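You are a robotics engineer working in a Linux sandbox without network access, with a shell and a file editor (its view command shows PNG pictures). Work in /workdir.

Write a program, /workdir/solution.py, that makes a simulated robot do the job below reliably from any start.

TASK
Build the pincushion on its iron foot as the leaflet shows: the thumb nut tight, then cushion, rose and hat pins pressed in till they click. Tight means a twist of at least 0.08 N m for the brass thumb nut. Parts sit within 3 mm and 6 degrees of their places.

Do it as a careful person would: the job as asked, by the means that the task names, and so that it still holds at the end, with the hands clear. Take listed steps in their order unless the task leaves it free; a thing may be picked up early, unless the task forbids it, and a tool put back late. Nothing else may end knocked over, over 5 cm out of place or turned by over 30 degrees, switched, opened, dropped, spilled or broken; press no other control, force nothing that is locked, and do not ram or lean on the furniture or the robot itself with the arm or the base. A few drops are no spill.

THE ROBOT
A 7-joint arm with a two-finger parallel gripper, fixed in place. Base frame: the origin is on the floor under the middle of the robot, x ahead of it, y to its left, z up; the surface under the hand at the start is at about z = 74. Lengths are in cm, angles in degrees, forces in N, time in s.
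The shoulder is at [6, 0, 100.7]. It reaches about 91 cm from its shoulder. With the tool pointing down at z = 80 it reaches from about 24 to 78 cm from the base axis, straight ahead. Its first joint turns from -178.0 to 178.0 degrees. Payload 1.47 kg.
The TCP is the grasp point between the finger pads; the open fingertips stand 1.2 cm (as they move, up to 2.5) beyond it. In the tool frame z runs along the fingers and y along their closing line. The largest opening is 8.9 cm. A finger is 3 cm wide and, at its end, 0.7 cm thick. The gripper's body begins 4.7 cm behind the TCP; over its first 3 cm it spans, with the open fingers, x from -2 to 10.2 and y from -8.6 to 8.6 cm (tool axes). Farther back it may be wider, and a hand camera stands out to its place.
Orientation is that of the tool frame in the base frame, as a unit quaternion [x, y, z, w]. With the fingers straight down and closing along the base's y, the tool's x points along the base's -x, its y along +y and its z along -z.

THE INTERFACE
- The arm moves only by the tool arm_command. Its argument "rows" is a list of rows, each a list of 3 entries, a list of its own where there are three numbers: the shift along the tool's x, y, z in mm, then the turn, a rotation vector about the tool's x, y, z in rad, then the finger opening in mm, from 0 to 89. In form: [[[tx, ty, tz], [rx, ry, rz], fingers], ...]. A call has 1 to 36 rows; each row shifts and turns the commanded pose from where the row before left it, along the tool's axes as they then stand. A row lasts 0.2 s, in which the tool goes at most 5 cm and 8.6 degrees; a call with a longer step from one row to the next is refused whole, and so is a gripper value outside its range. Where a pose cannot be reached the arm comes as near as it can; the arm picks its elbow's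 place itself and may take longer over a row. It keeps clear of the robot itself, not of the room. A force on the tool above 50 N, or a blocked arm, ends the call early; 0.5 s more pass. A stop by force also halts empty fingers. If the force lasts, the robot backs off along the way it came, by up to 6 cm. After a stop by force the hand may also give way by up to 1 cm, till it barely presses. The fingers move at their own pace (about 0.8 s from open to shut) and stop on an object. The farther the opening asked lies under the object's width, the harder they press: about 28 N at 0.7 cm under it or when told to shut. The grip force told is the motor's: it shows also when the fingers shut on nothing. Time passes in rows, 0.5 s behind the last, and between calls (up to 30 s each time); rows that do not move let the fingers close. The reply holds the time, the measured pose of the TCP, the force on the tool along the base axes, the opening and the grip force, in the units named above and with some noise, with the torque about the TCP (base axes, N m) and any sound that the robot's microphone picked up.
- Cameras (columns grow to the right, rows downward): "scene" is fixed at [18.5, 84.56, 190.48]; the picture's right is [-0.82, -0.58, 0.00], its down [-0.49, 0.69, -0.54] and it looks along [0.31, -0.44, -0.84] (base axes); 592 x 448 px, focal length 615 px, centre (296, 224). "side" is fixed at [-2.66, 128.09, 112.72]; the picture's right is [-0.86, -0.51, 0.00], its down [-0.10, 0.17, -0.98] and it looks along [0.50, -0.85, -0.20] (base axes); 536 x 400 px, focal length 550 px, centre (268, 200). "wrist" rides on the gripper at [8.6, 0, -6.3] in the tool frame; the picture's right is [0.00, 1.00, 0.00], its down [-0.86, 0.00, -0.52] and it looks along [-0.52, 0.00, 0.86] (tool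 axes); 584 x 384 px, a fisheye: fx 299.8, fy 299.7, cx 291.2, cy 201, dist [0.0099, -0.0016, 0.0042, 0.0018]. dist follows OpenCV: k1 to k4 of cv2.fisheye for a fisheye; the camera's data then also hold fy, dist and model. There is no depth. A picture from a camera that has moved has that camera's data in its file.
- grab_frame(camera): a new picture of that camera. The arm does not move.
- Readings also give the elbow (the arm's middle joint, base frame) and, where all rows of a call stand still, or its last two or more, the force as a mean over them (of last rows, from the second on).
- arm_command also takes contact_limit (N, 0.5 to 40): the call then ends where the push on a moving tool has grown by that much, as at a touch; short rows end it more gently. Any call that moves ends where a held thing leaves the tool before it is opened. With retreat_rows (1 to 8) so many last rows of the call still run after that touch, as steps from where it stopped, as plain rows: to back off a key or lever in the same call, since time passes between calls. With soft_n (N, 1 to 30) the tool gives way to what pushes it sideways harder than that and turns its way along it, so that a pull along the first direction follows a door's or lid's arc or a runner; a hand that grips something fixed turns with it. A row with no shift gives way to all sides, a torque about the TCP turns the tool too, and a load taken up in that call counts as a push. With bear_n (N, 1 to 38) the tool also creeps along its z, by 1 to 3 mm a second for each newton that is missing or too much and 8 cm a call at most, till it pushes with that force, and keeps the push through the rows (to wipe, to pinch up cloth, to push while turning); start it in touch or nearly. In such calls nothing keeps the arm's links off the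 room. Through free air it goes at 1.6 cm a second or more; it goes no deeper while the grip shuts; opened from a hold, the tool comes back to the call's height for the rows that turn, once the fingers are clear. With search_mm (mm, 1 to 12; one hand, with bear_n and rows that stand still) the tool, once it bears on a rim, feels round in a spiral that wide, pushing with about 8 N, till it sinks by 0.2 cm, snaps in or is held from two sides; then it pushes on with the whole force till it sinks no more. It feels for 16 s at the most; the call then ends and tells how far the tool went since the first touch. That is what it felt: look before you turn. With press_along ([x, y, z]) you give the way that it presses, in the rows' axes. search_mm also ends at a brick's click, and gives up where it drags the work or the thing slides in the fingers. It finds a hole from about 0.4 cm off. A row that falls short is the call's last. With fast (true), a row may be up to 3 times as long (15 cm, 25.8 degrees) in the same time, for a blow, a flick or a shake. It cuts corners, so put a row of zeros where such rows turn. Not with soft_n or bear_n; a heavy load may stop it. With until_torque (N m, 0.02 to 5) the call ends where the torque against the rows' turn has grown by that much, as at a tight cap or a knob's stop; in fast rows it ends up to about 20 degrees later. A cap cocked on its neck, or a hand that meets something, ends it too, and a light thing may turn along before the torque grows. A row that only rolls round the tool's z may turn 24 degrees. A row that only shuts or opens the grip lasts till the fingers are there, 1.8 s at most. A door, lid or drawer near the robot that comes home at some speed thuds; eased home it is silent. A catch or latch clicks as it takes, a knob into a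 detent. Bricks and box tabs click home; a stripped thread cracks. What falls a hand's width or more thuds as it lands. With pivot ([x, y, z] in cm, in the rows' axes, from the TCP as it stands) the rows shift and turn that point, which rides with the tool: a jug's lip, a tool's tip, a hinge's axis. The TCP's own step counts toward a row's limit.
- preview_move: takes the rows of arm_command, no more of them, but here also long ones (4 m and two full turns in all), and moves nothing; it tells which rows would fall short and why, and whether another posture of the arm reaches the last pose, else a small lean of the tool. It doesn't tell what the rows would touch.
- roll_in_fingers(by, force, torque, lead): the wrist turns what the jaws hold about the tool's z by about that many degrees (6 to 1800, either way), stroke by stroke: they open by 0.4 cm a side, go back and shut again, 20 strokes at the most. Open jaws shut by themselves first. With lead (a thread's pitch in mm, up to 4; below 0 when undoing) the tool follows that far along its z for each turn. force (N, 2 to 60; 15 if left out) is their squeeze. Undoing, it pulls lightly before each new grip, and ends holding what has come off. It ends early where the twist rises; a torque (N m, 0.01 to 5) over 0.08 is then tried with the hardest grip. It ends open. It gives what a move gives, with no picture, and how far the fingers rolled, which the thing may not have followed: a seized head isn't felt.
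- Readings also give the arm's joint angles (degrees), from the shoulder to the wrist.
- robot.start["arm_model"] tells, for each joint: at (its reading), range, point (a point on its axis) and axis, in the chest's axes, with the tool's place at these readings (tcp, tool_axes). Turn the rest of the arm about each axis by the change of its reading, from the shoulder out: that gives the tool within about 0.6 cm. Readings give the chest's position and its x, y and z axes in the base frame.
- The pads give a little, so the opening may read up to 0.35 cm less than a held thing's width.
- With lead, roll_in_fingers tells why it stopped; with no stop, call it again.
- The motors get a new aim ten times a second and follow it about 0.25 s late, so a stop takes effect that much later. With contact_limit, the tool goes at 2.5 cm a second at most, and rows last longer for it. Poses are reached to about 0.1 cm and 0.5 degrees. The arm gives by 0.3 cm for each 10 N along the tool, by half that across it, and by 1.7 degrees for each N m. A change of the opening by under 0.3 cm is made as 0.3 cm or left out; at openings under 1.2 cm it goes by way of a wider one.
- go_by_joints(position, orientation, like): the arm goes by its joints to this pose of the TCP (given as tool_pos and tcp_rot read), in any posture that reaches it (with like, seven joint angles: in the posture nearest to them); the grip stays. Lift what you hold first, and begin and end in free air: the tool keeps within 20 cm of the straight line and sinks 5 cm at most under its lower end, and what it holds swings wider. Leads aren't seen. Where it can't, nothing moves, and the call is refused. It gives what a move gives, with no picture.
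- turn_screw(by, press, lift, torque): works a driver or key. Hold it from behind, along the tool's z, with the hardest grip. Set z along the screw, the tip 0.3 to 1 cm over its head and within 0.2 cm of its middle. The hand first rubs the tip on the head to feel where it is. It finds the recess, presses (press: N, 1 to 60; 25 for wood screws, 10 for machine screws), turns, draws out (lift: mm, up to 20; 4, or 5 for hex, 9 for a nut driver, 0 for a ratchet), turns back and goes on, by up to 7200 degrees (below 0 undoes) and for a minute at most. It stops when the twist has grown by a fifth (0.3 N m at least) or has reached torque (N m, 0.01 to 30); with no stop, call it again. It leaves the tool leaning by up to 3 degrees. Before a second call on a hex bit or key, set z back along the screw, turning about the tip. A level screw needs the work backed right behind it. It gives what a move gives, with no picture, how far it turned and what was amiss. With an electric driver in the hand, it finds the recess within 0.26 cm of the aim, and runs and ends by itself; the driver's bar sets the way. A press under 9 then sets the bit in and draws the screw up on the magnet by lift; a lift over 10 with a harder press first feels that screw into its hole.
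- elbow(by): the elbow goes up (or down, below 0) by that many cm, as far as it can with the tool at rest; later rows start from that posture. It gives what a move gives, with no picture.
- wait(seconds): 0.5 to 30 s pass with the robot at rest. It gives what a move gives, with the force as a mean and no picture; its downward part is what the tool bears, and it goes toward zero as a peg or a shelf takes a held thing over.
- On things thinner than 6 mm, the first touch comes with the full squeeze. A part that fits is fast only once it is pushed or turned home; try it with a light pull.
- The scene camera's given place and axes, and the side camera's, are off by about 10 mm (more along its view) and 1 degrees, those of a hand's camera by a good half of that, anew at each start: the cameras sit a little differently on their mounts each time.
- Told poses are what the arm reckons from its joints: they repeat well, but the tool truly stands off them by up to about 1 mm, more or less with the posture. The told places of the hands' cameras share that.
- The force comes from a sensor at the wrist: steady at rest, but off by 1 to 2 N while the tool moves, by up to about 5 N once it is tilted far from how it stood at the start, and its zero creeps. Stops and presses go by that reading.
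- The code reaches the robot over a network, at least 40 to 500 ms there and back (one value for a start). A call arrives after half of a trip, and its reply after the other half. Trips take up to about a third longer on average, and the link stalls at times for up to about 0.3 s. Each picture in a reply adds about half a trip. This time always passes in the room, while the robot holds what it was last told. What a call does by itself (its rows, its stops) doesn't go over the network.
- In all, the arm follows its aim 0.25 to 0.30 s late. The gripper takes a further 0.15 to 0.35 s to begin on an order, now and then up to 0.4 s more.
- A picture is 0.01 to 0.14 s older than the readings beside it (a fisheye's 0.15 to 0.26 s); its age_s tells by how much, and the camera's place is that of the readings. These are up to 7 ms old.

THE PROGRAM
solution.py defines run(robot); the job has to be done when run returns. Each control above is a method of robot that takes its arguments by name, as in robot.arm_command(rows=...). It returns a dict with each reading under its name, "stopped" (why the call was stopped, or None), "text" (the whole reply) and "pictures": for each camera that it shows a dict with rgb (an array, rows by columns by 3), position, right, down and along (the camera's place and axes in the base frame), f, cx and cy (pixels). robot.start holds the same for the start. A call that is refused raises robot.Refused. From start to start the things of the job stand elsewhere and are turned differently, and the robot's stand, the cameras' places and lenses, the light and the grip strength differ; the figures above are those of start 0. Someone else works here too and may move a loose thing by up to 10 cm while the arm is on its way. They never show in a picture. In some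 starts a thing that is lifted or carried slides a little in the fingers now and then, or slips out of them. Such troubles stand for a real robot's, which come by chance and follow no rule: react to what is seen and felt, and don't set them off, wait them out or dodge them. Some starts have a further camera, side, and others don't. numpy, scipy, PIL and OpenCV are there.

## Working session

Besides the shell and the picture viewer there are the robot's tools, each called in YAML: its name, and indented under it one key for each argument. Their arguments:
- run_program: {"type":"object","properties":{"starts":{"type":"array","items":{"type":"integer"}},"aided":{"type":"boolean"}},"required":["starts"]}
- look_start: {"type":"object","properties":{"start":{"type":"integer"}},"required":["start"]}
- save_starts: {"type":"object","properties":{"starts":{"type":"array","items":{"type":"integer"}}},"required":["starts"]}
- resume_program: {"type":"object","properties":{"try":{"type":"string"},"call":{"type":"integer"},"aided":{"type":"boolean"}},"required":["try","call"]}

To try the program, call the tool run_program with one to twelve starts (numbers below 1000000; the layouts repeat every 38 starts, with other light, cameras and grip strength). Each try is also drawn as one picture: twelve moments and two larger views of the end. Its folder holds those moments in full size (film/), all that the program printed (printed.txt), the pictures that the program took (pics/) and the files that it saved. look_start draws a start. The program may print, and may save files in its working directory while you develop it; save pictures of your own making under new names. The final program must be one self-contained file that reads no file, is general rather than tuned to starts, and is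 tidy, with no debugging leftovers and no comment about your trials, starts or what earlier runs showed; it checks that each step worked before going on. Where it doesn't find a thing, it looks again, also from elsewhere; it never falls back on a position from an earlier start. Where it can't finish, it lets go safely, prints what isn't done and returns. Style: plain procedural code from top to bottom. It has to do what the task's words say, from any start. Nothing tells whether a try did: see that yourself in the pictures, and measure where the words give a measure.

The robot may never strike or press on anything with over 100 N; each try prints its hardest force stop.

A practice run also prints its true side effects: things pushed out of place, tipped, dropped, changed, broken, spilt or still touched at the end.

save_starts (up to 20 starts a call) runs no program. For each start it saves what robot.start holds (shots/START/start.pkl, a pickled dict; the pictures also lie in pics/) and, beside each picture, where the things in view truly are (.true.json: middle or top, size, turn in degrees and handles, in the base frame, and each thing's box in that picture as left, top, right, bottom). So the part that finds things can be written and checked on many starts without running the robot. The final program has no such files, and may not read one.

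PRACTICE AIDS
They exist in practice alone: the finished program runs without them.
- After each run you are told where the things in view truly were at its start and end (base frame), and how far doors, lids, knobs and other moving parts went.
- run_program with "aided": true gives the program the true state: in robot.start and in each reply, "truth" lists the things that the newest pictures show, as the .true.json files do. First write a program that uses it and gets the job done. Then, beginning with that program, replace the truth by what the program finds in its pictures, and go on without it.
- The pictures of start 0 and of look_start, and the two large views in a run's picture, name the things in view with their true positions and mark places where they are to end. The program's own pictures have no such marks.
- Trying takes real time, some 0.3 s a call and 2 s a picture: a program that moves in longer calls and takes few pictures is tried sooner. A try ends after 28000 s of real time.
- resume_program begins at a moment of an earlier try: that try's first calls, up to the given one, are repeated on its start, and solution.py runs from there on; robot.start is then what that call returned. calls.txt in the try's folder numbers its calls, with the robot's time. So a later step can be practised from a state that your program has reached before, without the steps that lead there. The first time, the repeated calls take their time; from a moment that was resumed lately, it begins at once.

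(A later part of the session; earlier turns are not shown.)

```bash
cd /workdir && ls -la . src dev && wc -l src/*.py && cat src/g_job.py
```

```text
.:
total 204
drwxr-xr-x   9 agent agent  4096 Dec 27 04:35 .
drwxr-xr-x  22 root  root   4096 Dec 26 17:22 ..
-rw-r--r--   1 agent agent   325 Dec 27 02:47 build.py
drwxr-xr-x   2 agent agent  4096 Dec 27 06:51 dev
-rw-r--r--   1 agent agent 75884 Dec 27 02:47 final_a.py
drwxr-xr-x   2 agent agent  4096 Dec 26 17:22 pics
drwxr-xr-x 116 agent agent  4096 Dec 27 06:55 runs
drwxr-xr-x  40 agent agent  4096 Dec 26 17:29 shots
-rw-r--r--   1 agent agent 87623 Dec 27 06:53 solution.py
drwxr-xr-x   2 agent agent  4096 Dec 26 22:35 src
drwxr-xr-x   2 agent agent  4096 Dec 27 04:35 src_a
drwxr-xr-x   3 agent agent  4096 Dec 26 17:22 start0

dev:
total 144
drwxr-xr-x 2 agent agent 4096 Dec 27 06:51 .
drwxr-xr-x 9 agent agent 4096 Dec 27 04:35 ..
-rw-r--r-- 1 agent agent  700 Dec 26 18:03 armm.py
-rw-r--r-- 1 agent agent 4805 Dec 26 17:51 base.py
-rw-r--r-- 1 agent agent 2983 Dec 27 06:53 brief.py
-rw-r--r-- 1 agent agent 3666 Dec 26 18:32 cal0.py
-rw-r--r-- 1 agent agent 1374 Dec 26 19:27 carve.py
-rw-r--r-- 1 agent agent 1131 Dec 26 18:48 collect.py
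-rw-r--r-- 1 agent agent 1785 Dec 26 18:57 collect2.py
-rw-r--r-- 1 agent agent 1192 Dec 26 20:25 dbg.py
-rw-r--r-- 1 agent agent 1202 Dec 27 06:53 drop.py
-rw-r--r-- 1 agent agent 3087 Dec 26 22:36 dry.py
-rw-r--r-- 1 agent agent 2252 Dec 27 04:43 dry2.py
-rw-r--r-- 1 agent agent 2371 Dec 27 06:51 dry3.py
-rw-r--r-- 1 agent agent  360 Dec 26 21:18 edit.py
-rw-r--r-- 1 agent agent  656 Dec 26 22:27 evalboard.py
-rw-r--r-- 1 agent agent 1438 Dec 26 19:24 evalfit.py
-rw-r--r-- 1 agent agent 2588 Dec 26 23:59 evalgrip.py
-rw-r--r-- 1 agent agent  773 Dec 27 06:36 evalloc.py
-rw-r--r-- 1 agent agent 1161 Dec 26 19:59 evalm.py
-rw-r--r-- 1 agent agent 1441 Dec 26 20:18 evalplan.py
-rw-r--r-- 1 agent agent 1990 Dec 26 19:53 evalrose.py
-rw-r--r-- 1 agent agent 2449 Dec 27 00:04 evalskew.py
-rw-r--r-- 1 agent agent  443 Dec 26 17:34 kin.py
-rw-r--r-- 1 agent agent 2850 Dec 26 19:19 lib.py
-rw-r--r-- 1 agent agent  582 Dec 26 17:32 mont.py
-rw-r--r-- 1 agent agent  683 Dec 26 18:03 pick0.py
-rw-r--r-- 1 agent agent  805 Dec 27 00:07 probe.py
-rw-r--r-- 1 agent agent 2305 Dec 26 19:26 refine.py
-rw-r--r-- 1 agent agent 1378 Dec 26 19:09 rose1.py
-rw-r--r-- 1 agent agent  243 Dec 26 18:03 show.sh
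-rw-r--r-- 1 agent agent  455 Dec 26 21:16 showgrip.py
-rw-r--r-- 1 agent agent 4158 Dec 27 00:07 tail.py
-rw-r--r-- 1 agent agent 1256 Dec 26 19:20 tones.py

src:
total 108
drwxr-xr-x 2 agent agent  4096 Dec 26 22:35 .
drwxr-xr-x 9 agent agent  4096 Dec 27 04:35 ..
-rw-r--r-- 1 agent agent  6356 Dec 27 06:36 a_arm.py
-rw-r--r-- 1 agent agent  4756 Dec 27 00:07 a_parts.py
-rw-r--r-- 1 agent agent  9043 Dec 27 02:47 b_cam.py
-rw-r--r-- 1 agent agent  8066 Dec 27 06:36 c_room.py
-rw-r--r-- 1 agent agent 14518 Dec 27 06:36 d_fit.py
-rw-r--r-- 1 agent agent  7727 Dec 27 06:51 d_locate.py
-rw-r--r-- 1 agent agent  4114 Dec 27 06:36 e_survey.py
-rw-r--r-- 1 agent agent  9803 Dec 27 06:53 f_grasp.py
-rw-r--r-- 1 agent agent 16681 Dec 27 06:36 g_job.py
  147 src/a_arm.py
   83 src/a_parts.py
  173 src/b_cam.py
  155 src/c_room.py
  244 src/d_fit.py
  147 src/d_locate.py
   90 src/e_survey.py
  189 src/f_grasp.py
  380 src/g_job.py
 1608 total


# ---------------------------------------------------------------- handling the parts

def hold(name, grip):
    """Note the part in the hand: its middle and axis in the tool frame."""
    radius, half = size_of(name)
    rim = radius * turn(grip[1], np.arange(0, 360, 30.0)) @ across(grip[1])
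    points = np.vstack([grip[0] + end * grip[1] + np.vstack([rim, 0 * EZ]) for end in (-half, 0, half)])
    S.update(held=name, grip=grip, load=np.c_[points, np.zeros(len(points))])
    S['poses'].pop(name, None)


def holds(name):
    return abs(S['width'] - width_of(name)) < 0.45


def close_on(robot, name):
    """Shut the fingers; True if they stop at the part's width."""
    set_fingers(robot, width_of(name) - (0.9 if name == 'rose' else 1.35))
    send(robot, rest_rows(2))
    return holds(name)


def let_go(robot):
    """Open the fingers a little and draw the hand back."""
    R = S['R']
    if S['held'] and holds(S['held']):
        S['poses'][S['held']] = S['p'] + R @ S['grip'][0], R @ S['grip'][1]
    S.update(held=None, load=np.zeros((0, 4)))
    set_fingers(robot, max(S['opening'], S['width'] + 0.9))
    move(robot, S['p'] - 1.0 * R[:, 2] + 0.3 * EZ, R, step=0.5)
    move(robot, S['p'] + 5 * unit(EZ - R[:, 2]), R, step=1.5)


def pick_up(robot, name, grip, p, R, opening):
    """Take a loose part by the planned grasp and lift it; True if it is in the hand."""
    set_fingers(robot, opening)
    if not travel(robot, p - 4 * R[:, 2], R):
        return False
    known = np.concatenate(S['poses'][name])
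    pose, support = fit(name, [look(robot)], known, np.diag([0.15, 0.15, 0, 0, 0, 0]))
    shift = (pose - known)[:3]
    if not is_there(name, 1.2 * support) or np.linalg.norm(shift) > 0.6:
        return False
    p = p + 0.5 * shift
    if move(robot, p - 0.8 * R[:, 2], R, step=0.5, contact_limit=3):
        move(robot, p, R, step=0.2, rest=2, contact_limit=3)
    if np.linalg.norm(S['p'] - p) < 0.25 and close_on(robot, name):
        hold(name, grip)
        if move(robot, p + 1.5 * EZ, R, step=0.4):
            move(robot, p + 4 * EZ, R, step=1.2)
        if holds(name):
            return True
    S['opening'] = opening
    let_go(robot)
    return False


def see_grip(robot, name):
    """Measure how the part sits in the fingers; gives by how much it has shifted or tipped there, in cm at its rim."""
    view = look(robot)
    p, R = view['p'], view['R']
    known = np.r_[p + R @ S['grip'][0], R @ S['grip'][1]]

    def prior(poses):
        slide = np.clip(known[2] - poses[:, 2], 0, 2)
        shift = np.linalg.norm(poses[:, :3] + slide[:, None] * EZ - known[:3], axis=1)
        return -0.05 * slide - 0.12 * (shift + angle(poses[:, 3:], known[3:]) / 30)

    tint = 0.6 if name == 'rose' else 0.2
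    spread = np.pad(R.T * [[0.25], [0.05], [0.25]], (0, 3))
    spread[3, 3:] = 0.12 * np.cross(R[:, 1], known[3:])
    fits = [fit(name, [view], known - [0, 0, slide, 0, 0, 0], spread, False, prior, tint) for slide in (0, 0.7, 1.4)]
    pose, support = max(fits, key=lambda found: found[1] + prior(found[0][None])[0])
    if angle(pose[3:], known[3:]) < (15 if name == 'rose' else 3):
        spread[3] = 0
        pose, support = fit(name, [view], np.r_[pose[:3], known[3:]], 0.4 * spread, False, prior, tint)
    if not is_there(name, 2.2 * support):
        return 0.0
    hold(name, ((pose[:3] - p) @ R * [1, 0, 1], unit(pose[3:] @ R * [1, 0, 1])))
    return np.linalg.norm(pose[:3] - known[:3]) + angle(pose[3:], known[3:]) / 30


def line_up(robot, name, lean=None):
    """Bring the held part over its place, or with a lean over a free spot, and check the grip there.

    Gives the tool pose at which to let it go; None if there is none or the part is lost.
    """
    rim, release, _ = SEATS[kind_of(name)]
    for looks in range(5):
        pose = mounting_pose(name, S['grip']) if lean is None else put_down_pose(name, S['grip'], lean)
        if not pose or not holds(name):
            break
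        over = pose[0] + (rim - release + 1.8 if lean is None else 3) * EZ
        if looks and np.linalg.norm(S['p'] - over) < 1 and angle(S['R'].T, pose[1].T).max() < 5:
            return pose
        if travel(robot, over, pose[1]):
            see_grip(robot, name)
    return None


def put_down(robot, name, lean):
    """Set the held part down on a free spot, at this lean if that can be done."""
    for lean in (lean,) + LEANS:
        pose = holds(name) and line_up(robot, name, lean)
        if pose:
            if move(robot, pose[0] + 0.7 * EZ, pose[1], step=0.4, contact_limit=3):
                move(robot, pose[0] - 0.5 * EZ, pose[1], step=0.08, contact_limit=1.5)
            break
    else:
        if holds(name):
            move(robot, S['p'] * [1, 1, 0] + TABLE * EZ, step=0.3, contact_limit=3)
    let_go(robot)


def fish_out(robot, name):
    """Pinch a part that has no room for a proper grasp, and set it down in the open."""
    (middle, axis), span, pose = S['poses'][name], span_of(name), pinch_pose(name)
    set_fingers(robot, span + 0.8)
    if not pose or not travel(robot, pose[0] - 4 * pose[1][:, 2], pose[1]):
        return
    p, R = pose
    move(robot, p, R, step=0.2, rest=2, contact_limit=2)
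    set_fingers(robot, 0)
    send(robot, rest_rows(3))
    hold(name, ((middle - p) @ R, axis @ R))
    if move(robot, p - 4 * R[:, 2], R, step=0.2, rest=2, contact_limit=10) and S['width'] > 0.2:
        over = best_pose(*poses_for(free_spots(name)[0] + (span / 2 + 2) * EZ, (S['grip'][0], EZ @ R)), span)
        if over and travel(robot, *over):
            move(robot, over[0] - (span / 2 + 2) * EZ, over[1], step=0.15, contact_limit=2)
    let_go(robot)


# ---------------------------------------------------------------- putting a part on the stack

def spiral(pitch, reach):
    """Level offsets that cover a disc evenly, the nearest first."""
    i, j = grid(np.arange(-8, 9), np.arange(-8, 9))
    offsets = pitch * np.stack([i + j / 2, j * 0.75 ** 0.5, 0 * i], 1)
    size = np.linalg.norm(offsets, axis=1)
    order = np.argsort(size + 1e-3 * np.arctan2(offsets[:, 1], offsets[:, 0]))
    return offsets[order[size[order] <= reach]]


def poke(robot, rim, R, depth):
    """Go down gently from over this tool position; gives how far under it the tool gets."""
    over = max(S['p'][2] + 0.2, rim[2] + 0.4) * EZ
    send(robot, rows_through([(p * [1, 1, 0] + over, R) for p in (S['p'], rim)], 0.4) + rest_rows(1))
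    move(robot, rim - depth * EZ, R, step=0.1, contact_limit=2)
    return rim[2] - S['p'][2]


def feed_in(robot, name, rim, R):
    """Feel with light touches for the spot where the held part sinks past its rim; True once it has.

    rim is the tool's position at which the part should touch the rim; a first touch beside the hole tells its true height.
    A spot that has been tried is ruled out, and one where a bore's edge sinks a little over the rod's tip draws the search.
    """
    def near(spot, size):
        return np.exp(-(((spots - spot)[:, :2] / size) ** 2).sum(1))

    depth = 0.8 if name in STEPS[:4] + ('cushion',) else 0.48
    beside = np.cross(S['eyelets'], EZ) if kind_of(name) == 'hat pin' else R[:, 1]
    lower = poke(robot, rim + S['aim'] + 0.52 * beside, R, 0.9)
    offsets = np.stack(grid(np.arange(-28, 29) / 40, np.arange(-28, 29) / 40, [0]), -1)
    spots, worth = rim + S['aim'] + offsets - lower * EZ, -15 * (offsets ** 2).sum(1)
    for _ in range(30):
        if S['clicks'] or lower > 0.75 or not holds(name):
            break
        spot = spots[worth.argmax()]
        if 0.3 < poke(robot, spot, R, depth) < depth - 0.17:
            move(robot, S['p'] * [1, 1, 0] + (spot[2] - depth) * EZ, R, step=0.1, contact_limit=3, soft_n=1.5)
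        sunk = spot[2] - S['p'][2]
        if sunk > depth - 0.17 and holds(name):
            if name != 'rose':
                S['aim'] = 0.3 * S['aim'] + 0.7 * (S['p'] - rim) * [1, 1, 0]
            return True
        worth -= 1.5 * near(S['p'], 0.08) + 0.3 * near(spot, 0.08)
        if name in STEPS[:5]:
            worth += 14 * (np.clip(sunk, 0, 0.25) - 0.07) * near(S['p'], 0.22)
    return S['clicks'] > 0


def slide_down(robot, name, height, R):
    """Guide the held part down till the tool is at this height, working it free where it catches."""
    line = S['p'] * [1, 1, 0]
    for offset in spiral(0.07, 0.2):
        goals = [(line + offset + max(min(S['p'][2], z), height - 0.3) * EZ, R) for z in (np.inf, height + 0.6)]
        if send(robot, rows_through(goals, 0.3), contact_limit=4, soft_n=1.5):
            move(robot, S['p'] * [1, 1, 0] + (height - 0.3) * EZ, S['R'], step=0.1, contact_limit=3)
        if not holds(name) or S['p'][2] < height + 0.25:
            return
        move(robot, S['p'] + 0.25 * EZ, R, step=0.25)


def press(robot, name):
    """Push straight down, harder step by step, till the part clicks; then ease off."""
    down = (-EZ @ S['R']).tolist()
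    for force in (16, 22, 26, 30, 35) if name == 'cushion' else (6, 9, 12, 16, 20, 25):
        if not S['clicks']:
            send(robot, rest_rows(8), bear_n=force, press_along=down, soft_n=1.2)
    send(robot, rest_rows(8), bear_n=1, press_along=down, soft_n=1.2)


def mount(robot, name):
    """Bring the held part to its place and let it go there, or else set it down again; False if it was set down."""
    rim, release, _ = SEATS[kind_of(name)]
    for _ in range(3):
        pose = line_up(robot, name)
        if not pose:
            break
        p, R = pose
        S['clicks'] = 0
        if feed_in(robot, name, p + (rim - release) * EZ, R) and (S['clicks'] or see_grip(robot, name) < 0.7):
            if kind_of(name) == 'hat pin':
                press(robot, name)
            elif name not in ('thumb nut', 'rose'):
                slide_down(robot, name, p[2], R)
            if S['clicks'] or kind_of(name) != 'hat pin':
                let_go(robot)
                return True
        move(robot, S['p'] * [1, 1, 0] + (p[2] + rim - release + 1.8) * EZ, R, step=0.4)
    lost = not holds(name)
    put_down(robot, name, 0)
    return lost


# ---------------------------------------------------------------- making a part fast

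def see_on_stack(robot, name):
    """Look for the part in or over its place; gives its middle (None if it isn't there) and the pictures."""
    seat, highest = seat_of(name), seat_of(name, 0)
    set_fingers(robot, WIDE)
    S['poses'][name] = seat, EZ
    views = look_round(robot, seat, [14, 17, 20], [35, 50, 65], 3)
    for height in np.arange(0, highest[2] - seat[2], 0.7):
        pose, support = fit(name, views, np.r_[seat + height * EZ, EZ], np.diag([0.2, 0.2, 0.25, 0, 0, 0]))
        if is_there(name, 1.2 * support) and np.linalg.norm((pose[:3] - seat)[:2]) < 0.6 and pose[2] > seat[2] - 0.35:
            S['poses'][name] = pose[:3], EZ
            return pose[:3], views
    del S['poses'][name]
    return None, views


def reach_down(robot, name, tips, width):
    """Go straight down over the stack till the fingertips are at this point or touch; gives the pose aimed at."""
    p, R = poses_for(tips, (fingertip(width) * EZ, -EZ))
    handy = np.abs(inverse(p, R)[0][:, 6]) < 70
    pose = best_pose(p[handy], R[handy], width, [name])
    set_fingers(robot, width and width + 1.1)
    if not pose or not travel(robot, pose[0] + 3.5 * EZ, pose[1]):
        return None
    if move(robot, pose[0] + 0.9 * EZ, pose[1], step=0.3, contact_limit=3):
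        move(robot, *pose, step=0.1, rest=2, contact_limit=2)
    return pose


def take_from_above(robot, name, middle):
    """Take hold of a part on the stack with the tool on its axis; True if it is in the hand."""
    bite = {'cushion': 1.35, 'pearl collar': 0.9, 'tart tin': 0.7}.get(name, 1.0)
    pose = reach_down(robot, name, middle + (size_of(name)[1] - bite) * EZ, width_of(name))
    if pose and abs(S['p'][2] - pose[0][2]) < 0.25 and close_on(robot, name):
        hold(name, ((middle - S['p']) @ S['R'] * EZ, -EZ))
    return S['held'] == name


def press_from_above(robot, name, middle):
    """Press a part home with the shut fingertips."""
    pose = reach_down(robot, name, middle + (size_of(name)[1] - 0.4) * EZ, 0)
    if pose and S['p'][2] < pose[0][2] + 0.9:
        press(robot, name)
    move(robot, S['p'] + 3 * EZ, step=1)


def screw_down(robot, way):
    """Start the held nut on its thread, run it down about this far and tighten it; True if the twist rose as asked."""
    lowest = S['p'][2] - way - 0.15
    if way > 0.27:
        send(robot, [[[0, 0, 0], [0, 0, 0.15], 10 * S['opening']]] * 10, bear_n=4)
    for _ in range(6):
        if not close_on(robot, 'thumb nut'):
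            break
        by = float(np.clip(360 * (S['p'][2] - lowest) / PITCH, 360, 1800))
        reply = note(robot.roll_in_fingers(by=by, force=20, torque=TWIST, lead=10 * PITCH))
        S['opening'] = S['width']
        if 'torque asked' in str(reply['stopped']):
            return True
        if S['p'][2] < lowest + 0.03:
            break
    return False


def see_skew(name, middle, views):
    """By how much the cushion is turned, going by its holes or the pins in them; None if the views don't tell."""
    other, guess = 'cushion', middle if name == 'cushion' else seat_of('cushion')
    if name == 'hat pin 2':
        other, guess = 'hat pin 1', middle + 2 * (S['rod'] - middle) * [1, 1, 0]
    pose, support = fit(other, views, np.r_[guess, EZ], np.diag([0.15, 0.15, 0.15, 0, 0, 0]))
    line = unit((pose[:3] - middle) * [1, 1, 0]) if kind_of(name) == 'hat pin' else find_eyelets(views, pose[:3], EZ)
    if line is None or not is_there(other, 1.5 * support):
        return None
    S['eyelets'] = line * np.sign(line @ S['board axes'][:, 1])
    return np.degrees(np.arcsin(S['eyelets'] @ S['board axes'][:, 0]))


def secure(robot, name):
    """Look at a part on the stack and do what it still needs, till it is seen to sit right; True once it does."""
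    seat, tight, clicking = seat_of(name), False, name in STEPS[5:]
    for _ in range(8):
        middle, views = see_on_stack(robot, name)
        if middle is None:
            return False
        if name in STEPS[:6]:
            S['rod'] = S['rod'] + (middle - S['rod']) * [1, 1, 0] * (1 if name == 'cushion' else 0.4)
        high, skew = middle[2] - seat[2], see_skew(name, middle, views) if clicking else 0.0
        if skew is None:
            continue
        if clicking and not S['clicks'] and (abs(skew) < SKEW or name != 'cushion'):
            press_from_above(robot, name, middle)
        elif high > 0.27 and name in STEPS[6:]:
            S['clicks'] = 0
        elif high < 0.27 and abs(skew) < SKEW and (tight or name != 'thumb nut'):
            return True
        else:
            part = 'cushion' if clicking else name
            if take_from_above(robot, part, seat_of(part) + high * (part == name) * EZ):
                if part == 'thumb nut':
                    tight = screw_down(robot, high)
                elif high > 0.27:
                    slide_down(robot, part, S['p'][2] - high, S['R'])
                else:
                    move(robot, S['p'], turn(EZ, skew) @ S['R'], rest=3)
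            let_go(robot)
    return False


# ---------------------------------------------------------------- the job

def do_step(robot, name):
    """Find a part, take it, mount it and make it fast, again where something goes amiss; True once it sits right."""
    for _ in range(12):
        if not find(robot, name):
            return secure(robot, name)
        S['clicks'] = 0
        plan = plan_grasp(name)
        if not plan:
            fish_out(robot, name)
        elif not pick_up(robot, name, *plan[:4]):
            continue
        elif plan[4] is not None:
            put_down(robot, name, plan[4])
        elif mount(robot, name) and secure(robot, name):
            return True
    return False


def withdraw(robot):
    """Set down what is still in the hand and take the hand well clear of the work."""
    if S['held']:
        put_down(robot, S['held'], 0)
    set_fingers(robot, WIDE)
    if not travel(robot, *waiting_pose()):
        move(robot, S['p'] + 8 * EZ, step=1.5)


def run(robot):
    views = begin(robot)
    try:
        if learn_work_place(robot, views):
            for name in STEPS:
                if not do_step(robot, name):
                    break
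                S['done'].append(name)
    except (robot.Refused, ValueError, IndexError, KeyError) as error:
        print('Stopped early:', error)
    with suppress(robot.Refused):
        withdraw(robot)
    left = [name for name in STEPS if name not in S['done']]
    print('Not done: ' + ', '.join(left) if left else 'The pincushion is built.')
```

```bash
cd /workdir && cat src/e_survey.py src/f_grasp.py
```

```text
# ---------------------------------------------------------------- looking round

def look_round(robot, target, distances, elevations, count):
    """Pictures of the target from several sides."""
    return [look(robot) for p, R in viewpoints(target, distances, elevations, count) if travel(robot, p, R)]


def survey(robot):
    """Pictures that show the whole work place, each spot from several sides."""
    set_fingers(robot, WIDE)
    return [view for along in (0, 18, -18)
            for view in look_round(robot, S['board'] + [-1, along, 0], [33, 37], [55, 70, 85], 3)]


def survey_further(robot):
    """Pictures of where else a dropped part may have got to: all round the foot, and the rest of the table."""
    views = []
    for x, y in ((7, 0), (0, 7), (-7, 0), (0, -7)):
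        views += look_round(robot, S['board'] + [x, y, 2], [24, 29], [45, 60, 75], 2)
    for x, y in ((8, -34), (-24, -38), (-28, -12), (-28, 14), (-22, 42), (6, 42)):
        views += look_round(robot, S['board'] + [x, y, 0], [33, 37], [55, 70, 85], 2)
    return views


def begin(robot):
    """Take in the first readings and give the first pictures; till the board is seen, all the far table counts as taken."""
    start = robot.start
    S.update({'arm': start['arm_model'], 'chest': np.array(start['chest position'], float), 'clicks': 0, 'opening': WIDE,
              'held': None, 'load': np.zeros((0, 4)), 'poses': {}, 'done': [], 'lens shift': np.zeros(6),
              'aim': np.zeros(3), 'drawings': {}, 'dice': np.random.default_rng(0)})
    note(start)
    set_board(S['chest'] * [1, 1, 0] + [70, 0, TABLE + BOARD[2]], 0.0)
    views = [dict(view_of(picture), width=S['width'], p=S['p'], R=S['R']) for picture in start['pictures'].values()]
    place, axes = next(view['told'] for view in views if 'dist' in view)
    S['lens place'], S['lens axes'] = (place - S['p']) @ S['R'], S['R'].T @ axes
    return views


def learn_work_place(robot, views):
    """Find the board, the leaflet and the parts; True if the board was found."""
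    for bearing in (0.0, 30.0, -30.0, 0.0):
        middle = find_board(views)
        if middle is not None:
            set_board(middle, 0.0)
            settle_arm(robot, *waiting_pose())
            views = survey(robot)
            nearer = find_board(views)
            set_board(middle if nearer is None else nearer, 0.0)
            if len(views) > 3 and measure_board(views):
                measure_leaflet(views)
                take_stock(views)
                return True
            regroup(robot)
        settle_arm(robot, turn(EZ, bearing) @ [40, 0, TABLE + 36], turn(EZ, bearing + 180) @ DOWN)
        views = [look(robot), view_of(robot.grab_frame(camera='scene')['pictures']['scene'])]
    return False


def look_closely(robot, name):
    """Measure a loose part from close by, where it is thought to be; True if it is there."""
    middle = S['poses'][name][0]
    set_fingers(robot, WIDE)
    views = look_round(robot, middle, [14, 17, 20, 24, 29], [35, 50, 65, 80], 4)
    pose, support = measure(name, views, middle)
    if np.linalg.norm(pose[:3] - middle) > 1:
        pose, support = measure(name, views, pose[:3])
    del S['poses'][name]
    if len(views) > 1 and is_there(name, support) and np.linalg.norm(pose[:3] - middle) < 3:
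        S['poses'][name] = np.split(pose, 2)
    return name in S['poses']


def find(robot, name):
    """Measure a loose part from close by; where it isn't, look for it anew, and then more widely. True if it was found."""
    if name in S['poses'] and look_closely(robot, name):
        return True
    for wide in (False, True, True):
        views = survey(robot)
        take_stock(views)
        if wide:
            views += survey_further(robot)
        tried = []
        for pose in search(name, views, wide):
            if len(tried) < 2 + 3 * wide and all(np.linalg.norm(pose[:3] - place) > 1.5 for place in tried):
                tried.append(pose[:3])
                S['poses'][name] = np.split(pose, 2)
                if look_closely(robot, name):
                    return True
    return False

# ---------------------------------------------------------------- choosing a grasp

# The leans at which a part may be put down, the best first, and how far the flat parts may hover then.
LEANS = (0, 15, -15, 38, -38, 70, -70, 90, -90, 105, -105, 115, -115)
HOVER = {'tart tin': 1.0, 'rose': 1.5}


def seat_of(name, level=2):
    """The part's middle when its lower end is at one of its three heights."""
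    aside = {'hat pin 1': EYELET, 'hat pin 2': -EYELET}.get(name, 0) * S['eyelets']
    return S['rod'] + aside + (SEATS[kind_of(name)][level] + size_of(name)[1] - ROD) * EZ


def grips_of(name):
    """Ways to hold a part: the hand's pitch against it, its middle and axis in the tool frame, and their worth."""
    width, heights, span = GRIPS[kind_of(name)]
    pitch, aside, depth, height = grid(np.arange(-180, 180, 10.0), [-1.1, -0.85, -0.65, -0.4, 0, 0.4, 0.65, 0.85, 1.1],
                                       [0.35, 0.48, 0.58, 0.7, 0.8, 0.9, 1.0, 1.3, 1.8], heights)
    axes = turn(EY, -pitch) @ -EZ
    middles = np.stack([aside, 0 * aside, fingertip(width) - depth], 1) - height[:, None] * axes
    margin = np.minimum(depth - span * np.abs(axes[:, 0]), 1.5 - np.abs(aside) - span * np.abs(axes[:, 2])) + span / 2
    worth = 2.5 * np.log(np.clip(margin, 0.1, 1.0)) + 0.1 * depth - 0.5 * np.abs(aside) + 1.5 * (height - heights[0])
    return pitch, middles, axes, worth


def awkward(tilt):
    """The cost of working with the hand tilted so far from straight down."""
    return 0.02 * np.abs(tilt) + (tilt / 55) ** 2


def hand_gaps(p, R, widths, but=()):
    """For tool poses, the least gaps to the ground and to the things while the fingers go between these widths."""
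    fingers = [balls[balls[:, 2] > -7] for balls in map(hand_balls, widths[1:])]
    return clearance(p, R, np.vstack([hand_balls(widths[0])] + fingers), but)


def poses_for(middle, grip, lean=0.0, step=15.0):
    """Tool poses, all round, that bring a part held in this grip to a place, with its axis leaning as asked."""
    upright = turn(EY, np.degrees(np.arctan2(grip[1][0], -grip[1][2]))) @ DOWN
    R = turn(EZ, np.arange(0, 360, step)) @ turn(EY, lean) @ swing(upright @ grip[1], EZ) @ upright
    return middle - R @ grip[0], R


def mountable(name, pitch, middles):
    """Which grips leave the hand clear of the stack and the ground when the part is put in its place."""
    width, good = width_of(name), np.zeros(len(pitch), bool)
    loose = [other for other in S['poses'] if other not in S['done']]
    chosen = np.flatnonzero(np.abs(pitch - 20) < 81)
    for bearing in (0.0, 180.0, 90.0, -90.0):
        chosen = chosen[~good[chosen]]
        R = turn(EZ, bearing + 180) @ turn(EY, pitch[chosen]) @ DOWN
        p = seat_of(name, 1) - np.einsum('nij,nj->ni', R, middles[chosen])
        if len(p):
            ground, things = hand_gaps(p, R, (width + 0.8, width), loose)
            good[chosen] = (ground > 0.5) & (things > 0.09)
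    return good


def grasps(name, middle, axis, pitch, middles, worth):
    """The best reachable grasps of a loose part among these grips: grip's number, tool pose and opening."""
    width = width_of(name)
    spokes = turn(axis, np.arange(0, 360, 10.0)) @ unit(np.cross(np.cross(axis, EZ + 1e-3 * EX), axis))
    frames = np.stack([spokes, np.cross(axis, spokes), 0 * spokes + axis], -1)
    pitches, number = np.unique(pitch, return_inverse=True)
    R = frames[:, None] @ turn(EY, pitches) @ DOWN
    q, reachable = np.zeros(R.shape[:2] + (7,)), angle(R[..., 2], -EZ) < 72
    if not reachable.any():
        return
    q[reachable], reachable[reachable] = inverse(middle - 2 * R[reachable][..., 2], R[reachable])
    side, k = np.nonzero(reachable[:, number])
    cost = strain(q) + awkward(angle(R[..., 2], -EZ))
    R, worth = R[side, number[k]], worth[k] - cost[side, number[k]]
    p = middle - np.einsum('nij,nj->ni', R, middles[k])
    tips = np.array([(x, y * (width / 2 + 0.7), fingertip(width)) for x in (-1.5, 1.5) for y in (-1, 1)])
    order = np.flatnonzero(to_ground(p[:, None] + tips @ np.swapaxes(R, 1, 2)).min(1) > 0.12)
    order = order[np.argsort(-worth[order])]
    for play, least in ((1.6, 0.35), (0.9, 0.12)):
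        for batch in np.array_split(order, len(order) // 400 + 1):
            if len(batch):
                ground, things = hand_gaps(p[batch], R[batch], (width + play, width), [name])
                good = np.flatnonzero((ground > 0.12) & (things > least))
                for i in batch[good[np.argsort(-worth[batch[good]] - 1.2 * np.minimum(things[good], 1.2))]][:3]:
                    way = p[i] + np.array([0 * EZ, -2 * R[i, :, 2], -4 * R[i, :, 2], 2 * EZ, 4 * EZ]), R[[i] * 5]
                    if inverse(*way)[1].all() and hand_gaps(*way, (width + play,), [name])[1].min() > 0:
                        yield k[i], p[i], R[i], width + play


def best_pose(p, R, width, but=(), rise=4.0):
    """Of several tool poses the one that is clear, in reach also from above, and handiest; None if none is."""
    if not len(p):
        return None
    q, good = inverse(p, R)
    ground, things = hand_gaps(p, R, (width + 0.8, width), but)
    good &= inverse(p + rise * EZ, R)[1] & (ground > 0.1) & (things > -0.1)
    worth = np.minimum(things, 2) - 0.002 * np.abs(q - S['q']).sum(1) - 2 * strain(q)
    k = np.argmax(np.where(good, worth, -np.inf))
    return (p[k], R[k]) if good[k] else None


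def free_spots(name):
    """Flat places with the most room round them, where a part can be put down."""
    spots = ground_at(np.stack(grid(np.arange(-20, 9, 1.5), np.arange(-30, 31, 1.5), [0]), -1) + S['board'])
    edge = np.abs((np.abs((spots - S['board']) @ S['board axes'])[:, :2] - BOARD[:2]).max(1))
    worth = np.minimum(np.minimum(to_things(spots + EZ, [name]), 2 * edge), 10)
    worth += 0.4 * np.minimum(np.linalg.norm(spots - S['board'], axis=1), 23)
    worth -= 0.2 * np.abs(np.linalg.norm(spots[:, :2], axis=1) - 58) + 2 * (spots[:, 2] < S['board'][2] - 0.5)
    found = []
    for _ in range(3):
        found.append(spots[worth.argmax()])
        worth[np.linalg.norm(spots - found[-1], axis=1) < 8] = -np.inf
    return found


def height_of(name, lean):
    """How high the part's middle is when it touches the ground at this lean."""
    return (profile_of(name) @ [abs(np.sin(np.radians(lean))), -np.cos(np.radians(lean))]).max()


def put_down_pose(name, grip, lean):
    """A tool pose with the held part on a free spot, leaning to the robot's left or right; None if there is none."""
    width = width_of(name)
    for spot in free_spots(name):
        p, R = poses_for(spot + height_of(name, lean) * EZ, grip, lean)
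        p[:, 2] += np.clip(0.15 - hand_gaps(p, R, (width + 0.8, width))[0], 0, HOVER.get(name, 0.3) + 0.3)
        sideways = np.abs(R @ grip[1] @ unit(spot * [1, 1, 0])) < 0.6
        pose = best_pose(p[sideways], R[sideways], width, [name])
        if pose:
            return pose
    return None


def plan_grasp(name):
    """A grasp from which the part can be mounted, or else put down nearer to upright.

    Gives the grip, the tool pose, the opening and the lean to put it down at (None to mount it); None if there is none.
    """
    middle, axis = S['poses'][name]
    ends = [axis]
    if name in REVERSIBLE:
        outward = (middle - S['board']) / BOARD * [1, 1, 0]
        axis = axis * np.sign(axis @ (EZ + 0.3 * unit(outward ** 5)))
        ends = [axis, -axis]
    pitch, middles, axes, worth = grips_of(name)
    direct = mountable(name, pitch, middles)
    for lean in (None,) + LEANS:
        tilt = (pitch + (lean or 0) + 180) % 360 - 180
        chosen, cost = np.flatnonzero(direct), awkward(tilt)
        if lean is not None:
            up, balls = (turn(EY, tilt) @ DOWN)[:, 2], hand_balls(width_of(name))
            lowest = (balls[:, :3] @ up.T - balls[:, 3:]).min(0) - (up * middles).sum(1)
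            hover = np.maximum(0.15 - lowest - height_of(name, lean), 0)
            chosen, cost = np.flatnonzero((np.abs(tilt - 10) < 61) & (hover < HOVER.get(name, 0.3))), cost + hover
        for end in ends:
            found = grasps(name, middle, end, pitch[chosen], middles[chosen], (worth - cost)[chosen])
            for _, (k, p, R, opening) in zip(range(6), found):
                grip = middles[chosen[k]], axes[chosen[k]]
                if (mounting_pose(name, grip) if lean is None else put_down_pose(name, grip, lean)):
                    return grip, p, R, opening, lean
    return None


def mounting_pose(name, grip):
    """A tool pose with the held part where it is let go on the stack; None if there is none."""
    rim, release, _ = SEATS[kind_of(name)]
    return best_pose(*poses_for(seat_of(name, 1), grip), width_of(name), [name], rim - release + 2)


def span_of(name):
    """The widest that the part can be between the fingers."""
    return min(2 * np.linalg.norm(size_of(name)), WIDE - 0.8)


def pinch_pose(name):
    """A tool pose at which the fingers shut on a hemmed-in part anyhow, as deep as there is room; None if there is none."""
    widths = np.linspace(span_of(name) + 0.8, 1, 7)
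    depth, pitch, aside = grid(np.arange(-0.45, 1, 0.15), [0.0, 15, 30, 45], [0, -0.6, 0.6, -1.15, 1.15])
    for k in np.argsort(0.2 * np.abs(aside) + 0.004 * pitch - depth):
        grip = aside[k] * EX + (fingertip(2.0) - depth[k]) * EZ, turn(EY, -pitch[k]) @ -EZ
        p, R = poses_for(S['poses'][name][0], grip, step=5.0)
        for back, some in ((0, widths[:1]), (0, widths), (4, widths)):
            if len(p):
                ground, things = hand_gaps(p - back * R[:, :, 2], R, some, [name])
                clear = (ground > 0.1) & (things > -0.1)
                p, R = p[clear], R[clear]
        pose = best_pose(p, R, span_of(name), [name])
        if pose:
            return pose
    return None
```

```bash
cd /workdir && cat src/d_locate.py src/a_parts.py
```

```text
# ---------------------------------------------------------------- finding the parts

# The support by the pictures from which on a place is worth a closer look, and from which on the part counts as seen there.
SUPPORT = {'lace bobbin': (0.15, 0.42), 'pearl collar': (0.15, 0.4), 'green bobbin': (0.12, 0.32), 'tart tin': (0.18, 0.3),
           'thumb nut': (0.12, 0.4), 'cushion': (0.2, 0.48), 'rose': (-0.12, 0.08), 'hat pin': (0.07, 0.19)}


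def ground_at(X):
    """The points brought down onto the table or the board."""
    on_board = (np.abs(((X - S['board']) @ S['board axes'])[..., :2]) < BOARD[:2]).all(-1)
    return X * [1, 1, 0] + (S['board'][2] - BOARD[2] * ~on_board)[..., None] * EZ


def ground_places(name, across_board, along_board):
    """Where the middle of a part may be when it lies on the board or the table, this far from the board's middle."""
    spots = np.stack(grid(np.arange(-across_board, 26, 0.5), np.arange(-along_board, along_board, 0.5), [0]), -1) + S['board']
    return ground_at(spots[np.linalg.norm(spots[:, :2], axis=1) < 88]) + size_of(name).min() * EZ


def perches(name):
    """Where the middle of a part may be when it has come to rest on the foot or on the stack."""
    spots = np.stack(grid(np.arange(-6, 6.1, 0.5), np.arange(-6, 6.1, 0.5), np.arange(1.5, 19, 0.4)), -1) + S['board']
    return spots[to_things(spots - (size_of(name).min() + 0.2) * EZ, [name]) < 0.2]


def in_sight(view, places):
    """One for the places that neither the fingers nor the mounted parts hide in the view."""
    way = unit(lens_of(view)[0] - places)
    seen = sample(study(view)[..., 4].copy(), project(view, places))
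    for name in S['done']:
        to_part = S['poses'][name][0] - places
        seen *= ((to_part * way).sum(1) < 2.5) | (np.linalg.norm(np.cross(to_part, way), axis=1) > size_of(name)[0])
    return seen


def likely_places(name, views, places, count):
    """Those free ones of these places where the views best show the part's colours."""
    radius, places = size_of(name)[0], places[has_room(name, places)]
    materials = {one for point in PROFILES[kind_of(name)] for one in point[2].split()} - {'any', 'hole'}
    total, weight = 0, 0.5
    for view in views:
        shades = np.max([evidence(study(view), material) for material in materials], 0)
        pixels = project(view, places)
        size = radius * view['f'] / np.linalg.norm(places - lens_of(view)[0], axis=1)
        blurs = np.array([1.5, 3, 6, 12, 24])
        blurred = np.stack([sample(cv2.GaussianBlur(shades, (0, 0), blur), pixels) for blur in blurs], 1)
        k = np.abs(np.log(0.45 * size[:, None] / blurs)).argmin(1)
        seen = in_sight(view, places)
        total, weight = total + seen * blurred[np.arange(len(k)), k], weight + seen
    worth = np.where(weight > 1.4, total / weight, -9)
    found = []
    while len(found) < count and worth.max() > -0.45:
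        found.append(places[worth.argmax()])
        worth[np.linalg.norm(places - found[-1], axis=1) < radius + 0.8] = -9
    return found


def best_views(views, middle, count):
    """The views that show a spot nearest and least hidden."""
    sight = [in_sight(view, middle + 1.5 * sphere(12)).mean() ** 2 / np.linalg.norm(lens_of(view)[0] - middle) for view in views]
    return [views[k] for k in np.argsort(sight)[::-1][:count] if sight[k] > 0]


def resting(name):
    """Rates poses of a loose part: it doesn't cut into the ground, and seldom hovers over it."""
    def prior(poses):
        gap = gap_under(name, poses)
        return -0.5 * np.clip(-gap - 0.1, 0, 2) - 0.1 * np.clip(gap - 0.3, 0, 3)
    return prior


def stubs():
    """Where the middle of a pin would be in each of the board's holders."""
    return S['board'] + np.c_[HOLDERS, [0.3 + size_of('hat pin')[1]] * len(HOLDERS)] @ S['board axes'].T


def has_room(name, places, share=0.7):
    """Whether places are on the table with this share of the part's thickness free; the nut may lie in the mounted tin."""
    hollow = ['tart tin'] * (name == 'thumb nut' and 'tart tin' in S['done'])
    free = to_things(places, [name] + hollow) > share * size_of(name).min() * (kind_of(name) != 'hat pin') - 0.1
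    return free & (np.abs(places - S['board'])[:, :2] < np.subtract(DESK, 2)).all(1)


def measure(name, views, middle):
    """The pose of a loose part near this place, and its support."""
    if kind_of(name) == 'hat pin' and np.linalg.norm(stubs() - middle, axis=1).min() < 1:
        return fit(name, views, np.r_[middle, EZ], np.diag([0.15, 0.15, 0.15, 0, 0, 0]))
    pose, support = fit(name, views, np.r_[middle, EZ], steps_of(name, 0.5, 0.45), True, resting(name))
    if name not in REVERSIBLE:
        flipped = fit(name, views, pose * [1, 1, 1, -1, -1, -1], steps_of(name, 0.3, 0.3), False, resting(name))
        pose, support = max((pose, support), flipped, key=lambda found: found[1])
    upright, share = fit(name, views, np.r_[pose[:3], EZ], np.diag([0.25, 0.25, 0.25, 0, 0, 0]))
    levels = S['board'][2] + size_of(name)[1] - np.array([0, BOARD[2]])
    levels = levels[np.abs(levels - upright[2]) < 0.2]
    if len(levels) and (share > 0.93 * support or (name == 'rose' and angle(pose[3:], EZ) < 20)):
        pose, support = np.r_[upright[:2], levels[0], EZ], share
    core = pose[:3] + np.outer([-0.6, 0, 0.6], size_of(name)[1] * pose[3:])
    return pose, support if has_room(name, core, np.array([0, 0.6, 0])).all() else -1.0


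def is_there(name, support):
    return support > SUPPORT[kind_of(name)][1]


def search(name, views, wide=False):
    """Poses in which the views may show a loose part, the likeliest first; wide takes in the stack and the whole table."""
    S['poses'].pop(name, None)
    likely = likely_places(name, views, ground_places(name, 26, 46), 5)
    if wide:
        likely = likely_places(name, views, ground_places(name, 36, 62), 9) + likely_places(name, views, perches(name), 4)
    for places in [stubs()[has_room(name, stubs())]] * (kind_of(name) == 'hat pin') + [likely]:
        fits = [measure(name, best_views(views, place, 4), place) for place in places]
        fits = [found for found, place in zip(fits, places) if np.linalg.norm(found[0][:3] - place) < 4]
        for pose, support in sorted(fits, key=lambda found: -found[1]):
            if support > SUPPORT[kind_of(name)][0]:
                yield pose


def take_stock(views):
    """Find all loose parts anew, the most striking ones first."""
    order = ('cushion', 'lace bobbin', 'tart tin', 'green bobbin', 'thumb nut', 'pearl collar', 'rose', 'hat pin 1', 'hat pin 2')
    loose = [name for name in order if name not in S['done']]
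    for name in loose:
        S['poses'].pop(name, None)
    for name in loose:
        pose = next(search(name, views), None)
        if pose is not None:
            S['poses'][name] = np.split(pose, 2)


def find_eyelets(views, middle, axis):
    """The direction from the cushion's middle to one of the pins' holes; None if the views don't show them."""
    top = middle + size_of('cushion')[1] * axis
    spokes = turn(axis, np.arange(360.0)) @ across(axis)
    rings = top + EYELET * spokes[:, None] + np.array([0.1, 0.5])[:, None, None, None] * spokes[::30]
    contrast = np.zeros(360)
    for view in views:
        if angle(lens_of(view)[0] - top, axis) < 68:
            light, free = np.moveaxis(sample(study(view)[..., [0, 4]].copy(), project(view, rings)), -1, 0)
            contrast += (free.min((0, 2)) > 0.99) * (light[1] - light[0]).mean(1)
    contrast += np.roll(contrast, 180)
    near = (contrast.argmax() + np.arange(-8, 9)) % 360
    if contrast.max() < 0.3:
        return None
    return unit(np.maximum(contrast[near] - 0.5 * contrast.max(), 0) @ spokes[near])

# ---------------------------------------------------------------- the parts

# Colours of the materials under even light, as lightness, blueness and greenness: their means, then their spreads.
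TONES = {
    'lilac': (0, 0.08, -0.105, 0.12, 0.06, 0.02),
    'table': (0.04, 0.02, 0.075, 0.12, 0.06, 0.02),
    'border': (0.25, -0.13, -0.03, 0.2, 0.07, 0.03),
    'paper': (0.25, -0.17, -0.03, 0.28, 0.08, 0.03),
    'black': (-1.35, 0.1, 0.02, 0.35, 0.1, 0.04),
    'any': (-0.3, -0.2, -0.04, 0.6, 0.3, 0.1),
    'wood': (-0.15, -0.52, -0.08, 0.28, 0.12, 0.03),
    'lace': (-0.2, -0.2, -0.04, 0.28, 0.1, 0.025),
    'ribbon': (-0.5, -0.02, 0.08, 0.22, 0.12, 0.04),
    'pearl': (0.2, -0.17, -0.08, 0.22, 0.06, 0.02),
    'tin': (-0.1, -0.12, -0.04, 0.38, 0.08, 0.02),
    'brass': (-0.45, -0.88, 0.01, 0.35, 0.2, 0.05),
    'velvet': (-0.4, -0.3, -0.37, 0.22, 0.09, 0.07),
    'petal': (0.05, -0.27, -0.02, 0.25, 0.09, 0.02),
    'bud': (-0.4, -0.4, -0.01, 0.25, 0.11, 0.02),
    'stem': (-1.15, -0.05, 0.06, 0.35, 0.15, 0.05),
    'hole': (-1.2, -0.4, -0.05, 0.55, 0.3, 0.07),
}

# Each part as a turned profile: radius, height over its lower end, and the material up to the next point.
PROFILES = {
    'lace bobbin': [(0.41, 0, 'wood'), (2.28, 0.04, 'wood'), (2.3, 0.36, 'wood'), (2.1, 0.38, 'lace'), (2.1, 4.0, 'wood'),
                    (2.3, 4.02, 'wood'), (2.28, 4.34, 'wood'), (0.41, 4.38, 'hole')],
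    'pearl collar': [(0.41, 0.03, 'pearl'), (1.21, 0, 'pearl'), (1.51, 0.3, 'pearl'), (1.51, 0.9, 'pearl'),
                     (1.21, 1.2, 'pearl'), (0.41, 1.17, 'hole')],
    'green bobbin': [(0.41, 0, 'wood'), (1.79, 0.05, 'wood'), (1.8, 0.33, 'wood'), (1.6, 0.35, 'ribbon'), (1.6, 2.63, 'wood'),
                     (1.8, 2.65, 'wood'), (1.79, 2.93, 'wood'), (0.41, 2.98, 'hole')],
    'tart tin': [(0.47, 0, 'tin'), (2.8, 0.05, 'tin'), (2.96, 1.2, 'tin'), (2.57, 1.17, 'tin'), (2.54, 0.33, 'tin'),
                 (0.47, 0.28, 'tin')],
    'thumb nut': [(0.38, 0, 'brass'), (0.78, 0.02, 'brass'), (0.78, 0.92, 'brass'), (1.19, 0.94, 'brass'),
                  (1.19, 2.02, 'brass'), (0.38, 2.06, 'hole')],
    'cushion': [(0.16, 2.3, 'hole'), (1.35, 2.3, 'hole'), (1.35, 0, 'wood'), (2.48, 0.03, 'wood'), (2.5, 0.65, 'velvet'),
                (2.81, 1.2, 'velvet'), (2.93, 2.2, 'velvet'), (2.86, 3.1, 'velvet'), (2.64, 3.77, 'velvet'),
                (0.33, 3.79, 'any'), (0.16, 3.8, 'hole')],
    'rose': [(0, 0, 'stem'), (0.18, 0, 'stem'), (0.18, 0.8, 'stem'), (0.55, 0.87, 'petal stem'), (1.45, 0.98, 'petal bud'),
             (1.45, 1.18, 'petal bud'), (1.35, 1.62, 'petal bud'), (0.5, 1.78, 'bud'), (0.25, 2.1, 'bud'), (0, 2.2, 'bud')],
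    'hat pin': [(0, 0, 'tin'), (0.14, 0.1, 'tin'), (0.14, 1.15, 'brass'), (0.3, 1.22, 'brass'), (0.3, 1.38, 'brass'),
                (0.14, 1.52, 'tin'), (0.14, 3.4, 'brass'), (0.42, 3.74, 'pearl'), (0.65, 4.3, 'pearl'), (0.7, 4.85, 'pearl'),
                (0.6, 5.4, 'pearl'), (0.33, 5.84, 'pearl'), (0, 6.02, 'pearl')],
}

# The leaflet's order.
STEPS = ('lace bobbin', 'pearl collar', 'green bobbin', 'tart tin', 'thumb nut', 'cushion', 'rose', 'hat pin 1', 'hat pin 2')
REVERSIBLE = ('lace bobbin', 'pearl collar', 'green bobbin')

# Width of each part between the pads, heights from its middle at which they may bear, and how far round its rim they do.
GRIPS = {'lace bobbin': (4.45, [2.0], 0), 'pearl collar': (2.9, [0.15], 0), 'green bobbin': (3.52, [1.33], 0),
         'tart tin': (5.82, [0.5, 0.0], 0), 'thumb nut': (2.45, [0.5, 0.1], 0.1), 'cushion': (5.78, [0.3], 0),
         'rose': (3.0, [0.2], 0.45), 'hat pin': (1.35, [1.85], 0)}

# Heights over the board: the rim that a part goes over or into, and its lower end when it is let go and when it is home.
SEATS = {'lace bobbin': (ROD, 3.0, 3.0), 'pearl collar': (ROD, 7.4, 7.4), 'green bobbin': (ROD, 8.6, 8.6),
         'tart tin': (ROD, 11.6, 11.6), 'thumb nut': (ROD, 12.7, 11.97), 'cushion': (14.03, 11.98, 11.9),
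         'rose': (15.7, 15.3, 14.8), 'hat pin': (15.7, 14.47, 14.47)}
EYELET = 2.05                       # distance of the pins' holes from the cushion's middle
PITCH = 0.125                       # pitch of the rod's thread
SKEW = 3.0                          # how far the cushion may be turned off its place
TWIST = 0.15                        # the thumb nut's tightening torque in N m


def kind_of(name):
    return name.rstrip(' 0123456789')


def width_of(name):
    return GRIPS[kind_of(name)][0]


def profile_of(name):
    """Radii and heights from the part's middle."""
    profile = np.array([point[:2] for point in PROFILES[kind_of(name)]], float)
    return profile - [0, profile[:, 1].max() / 2]


def size_of(name):
    """Radius and half height."""
    return profile_of(name).max(0)
```

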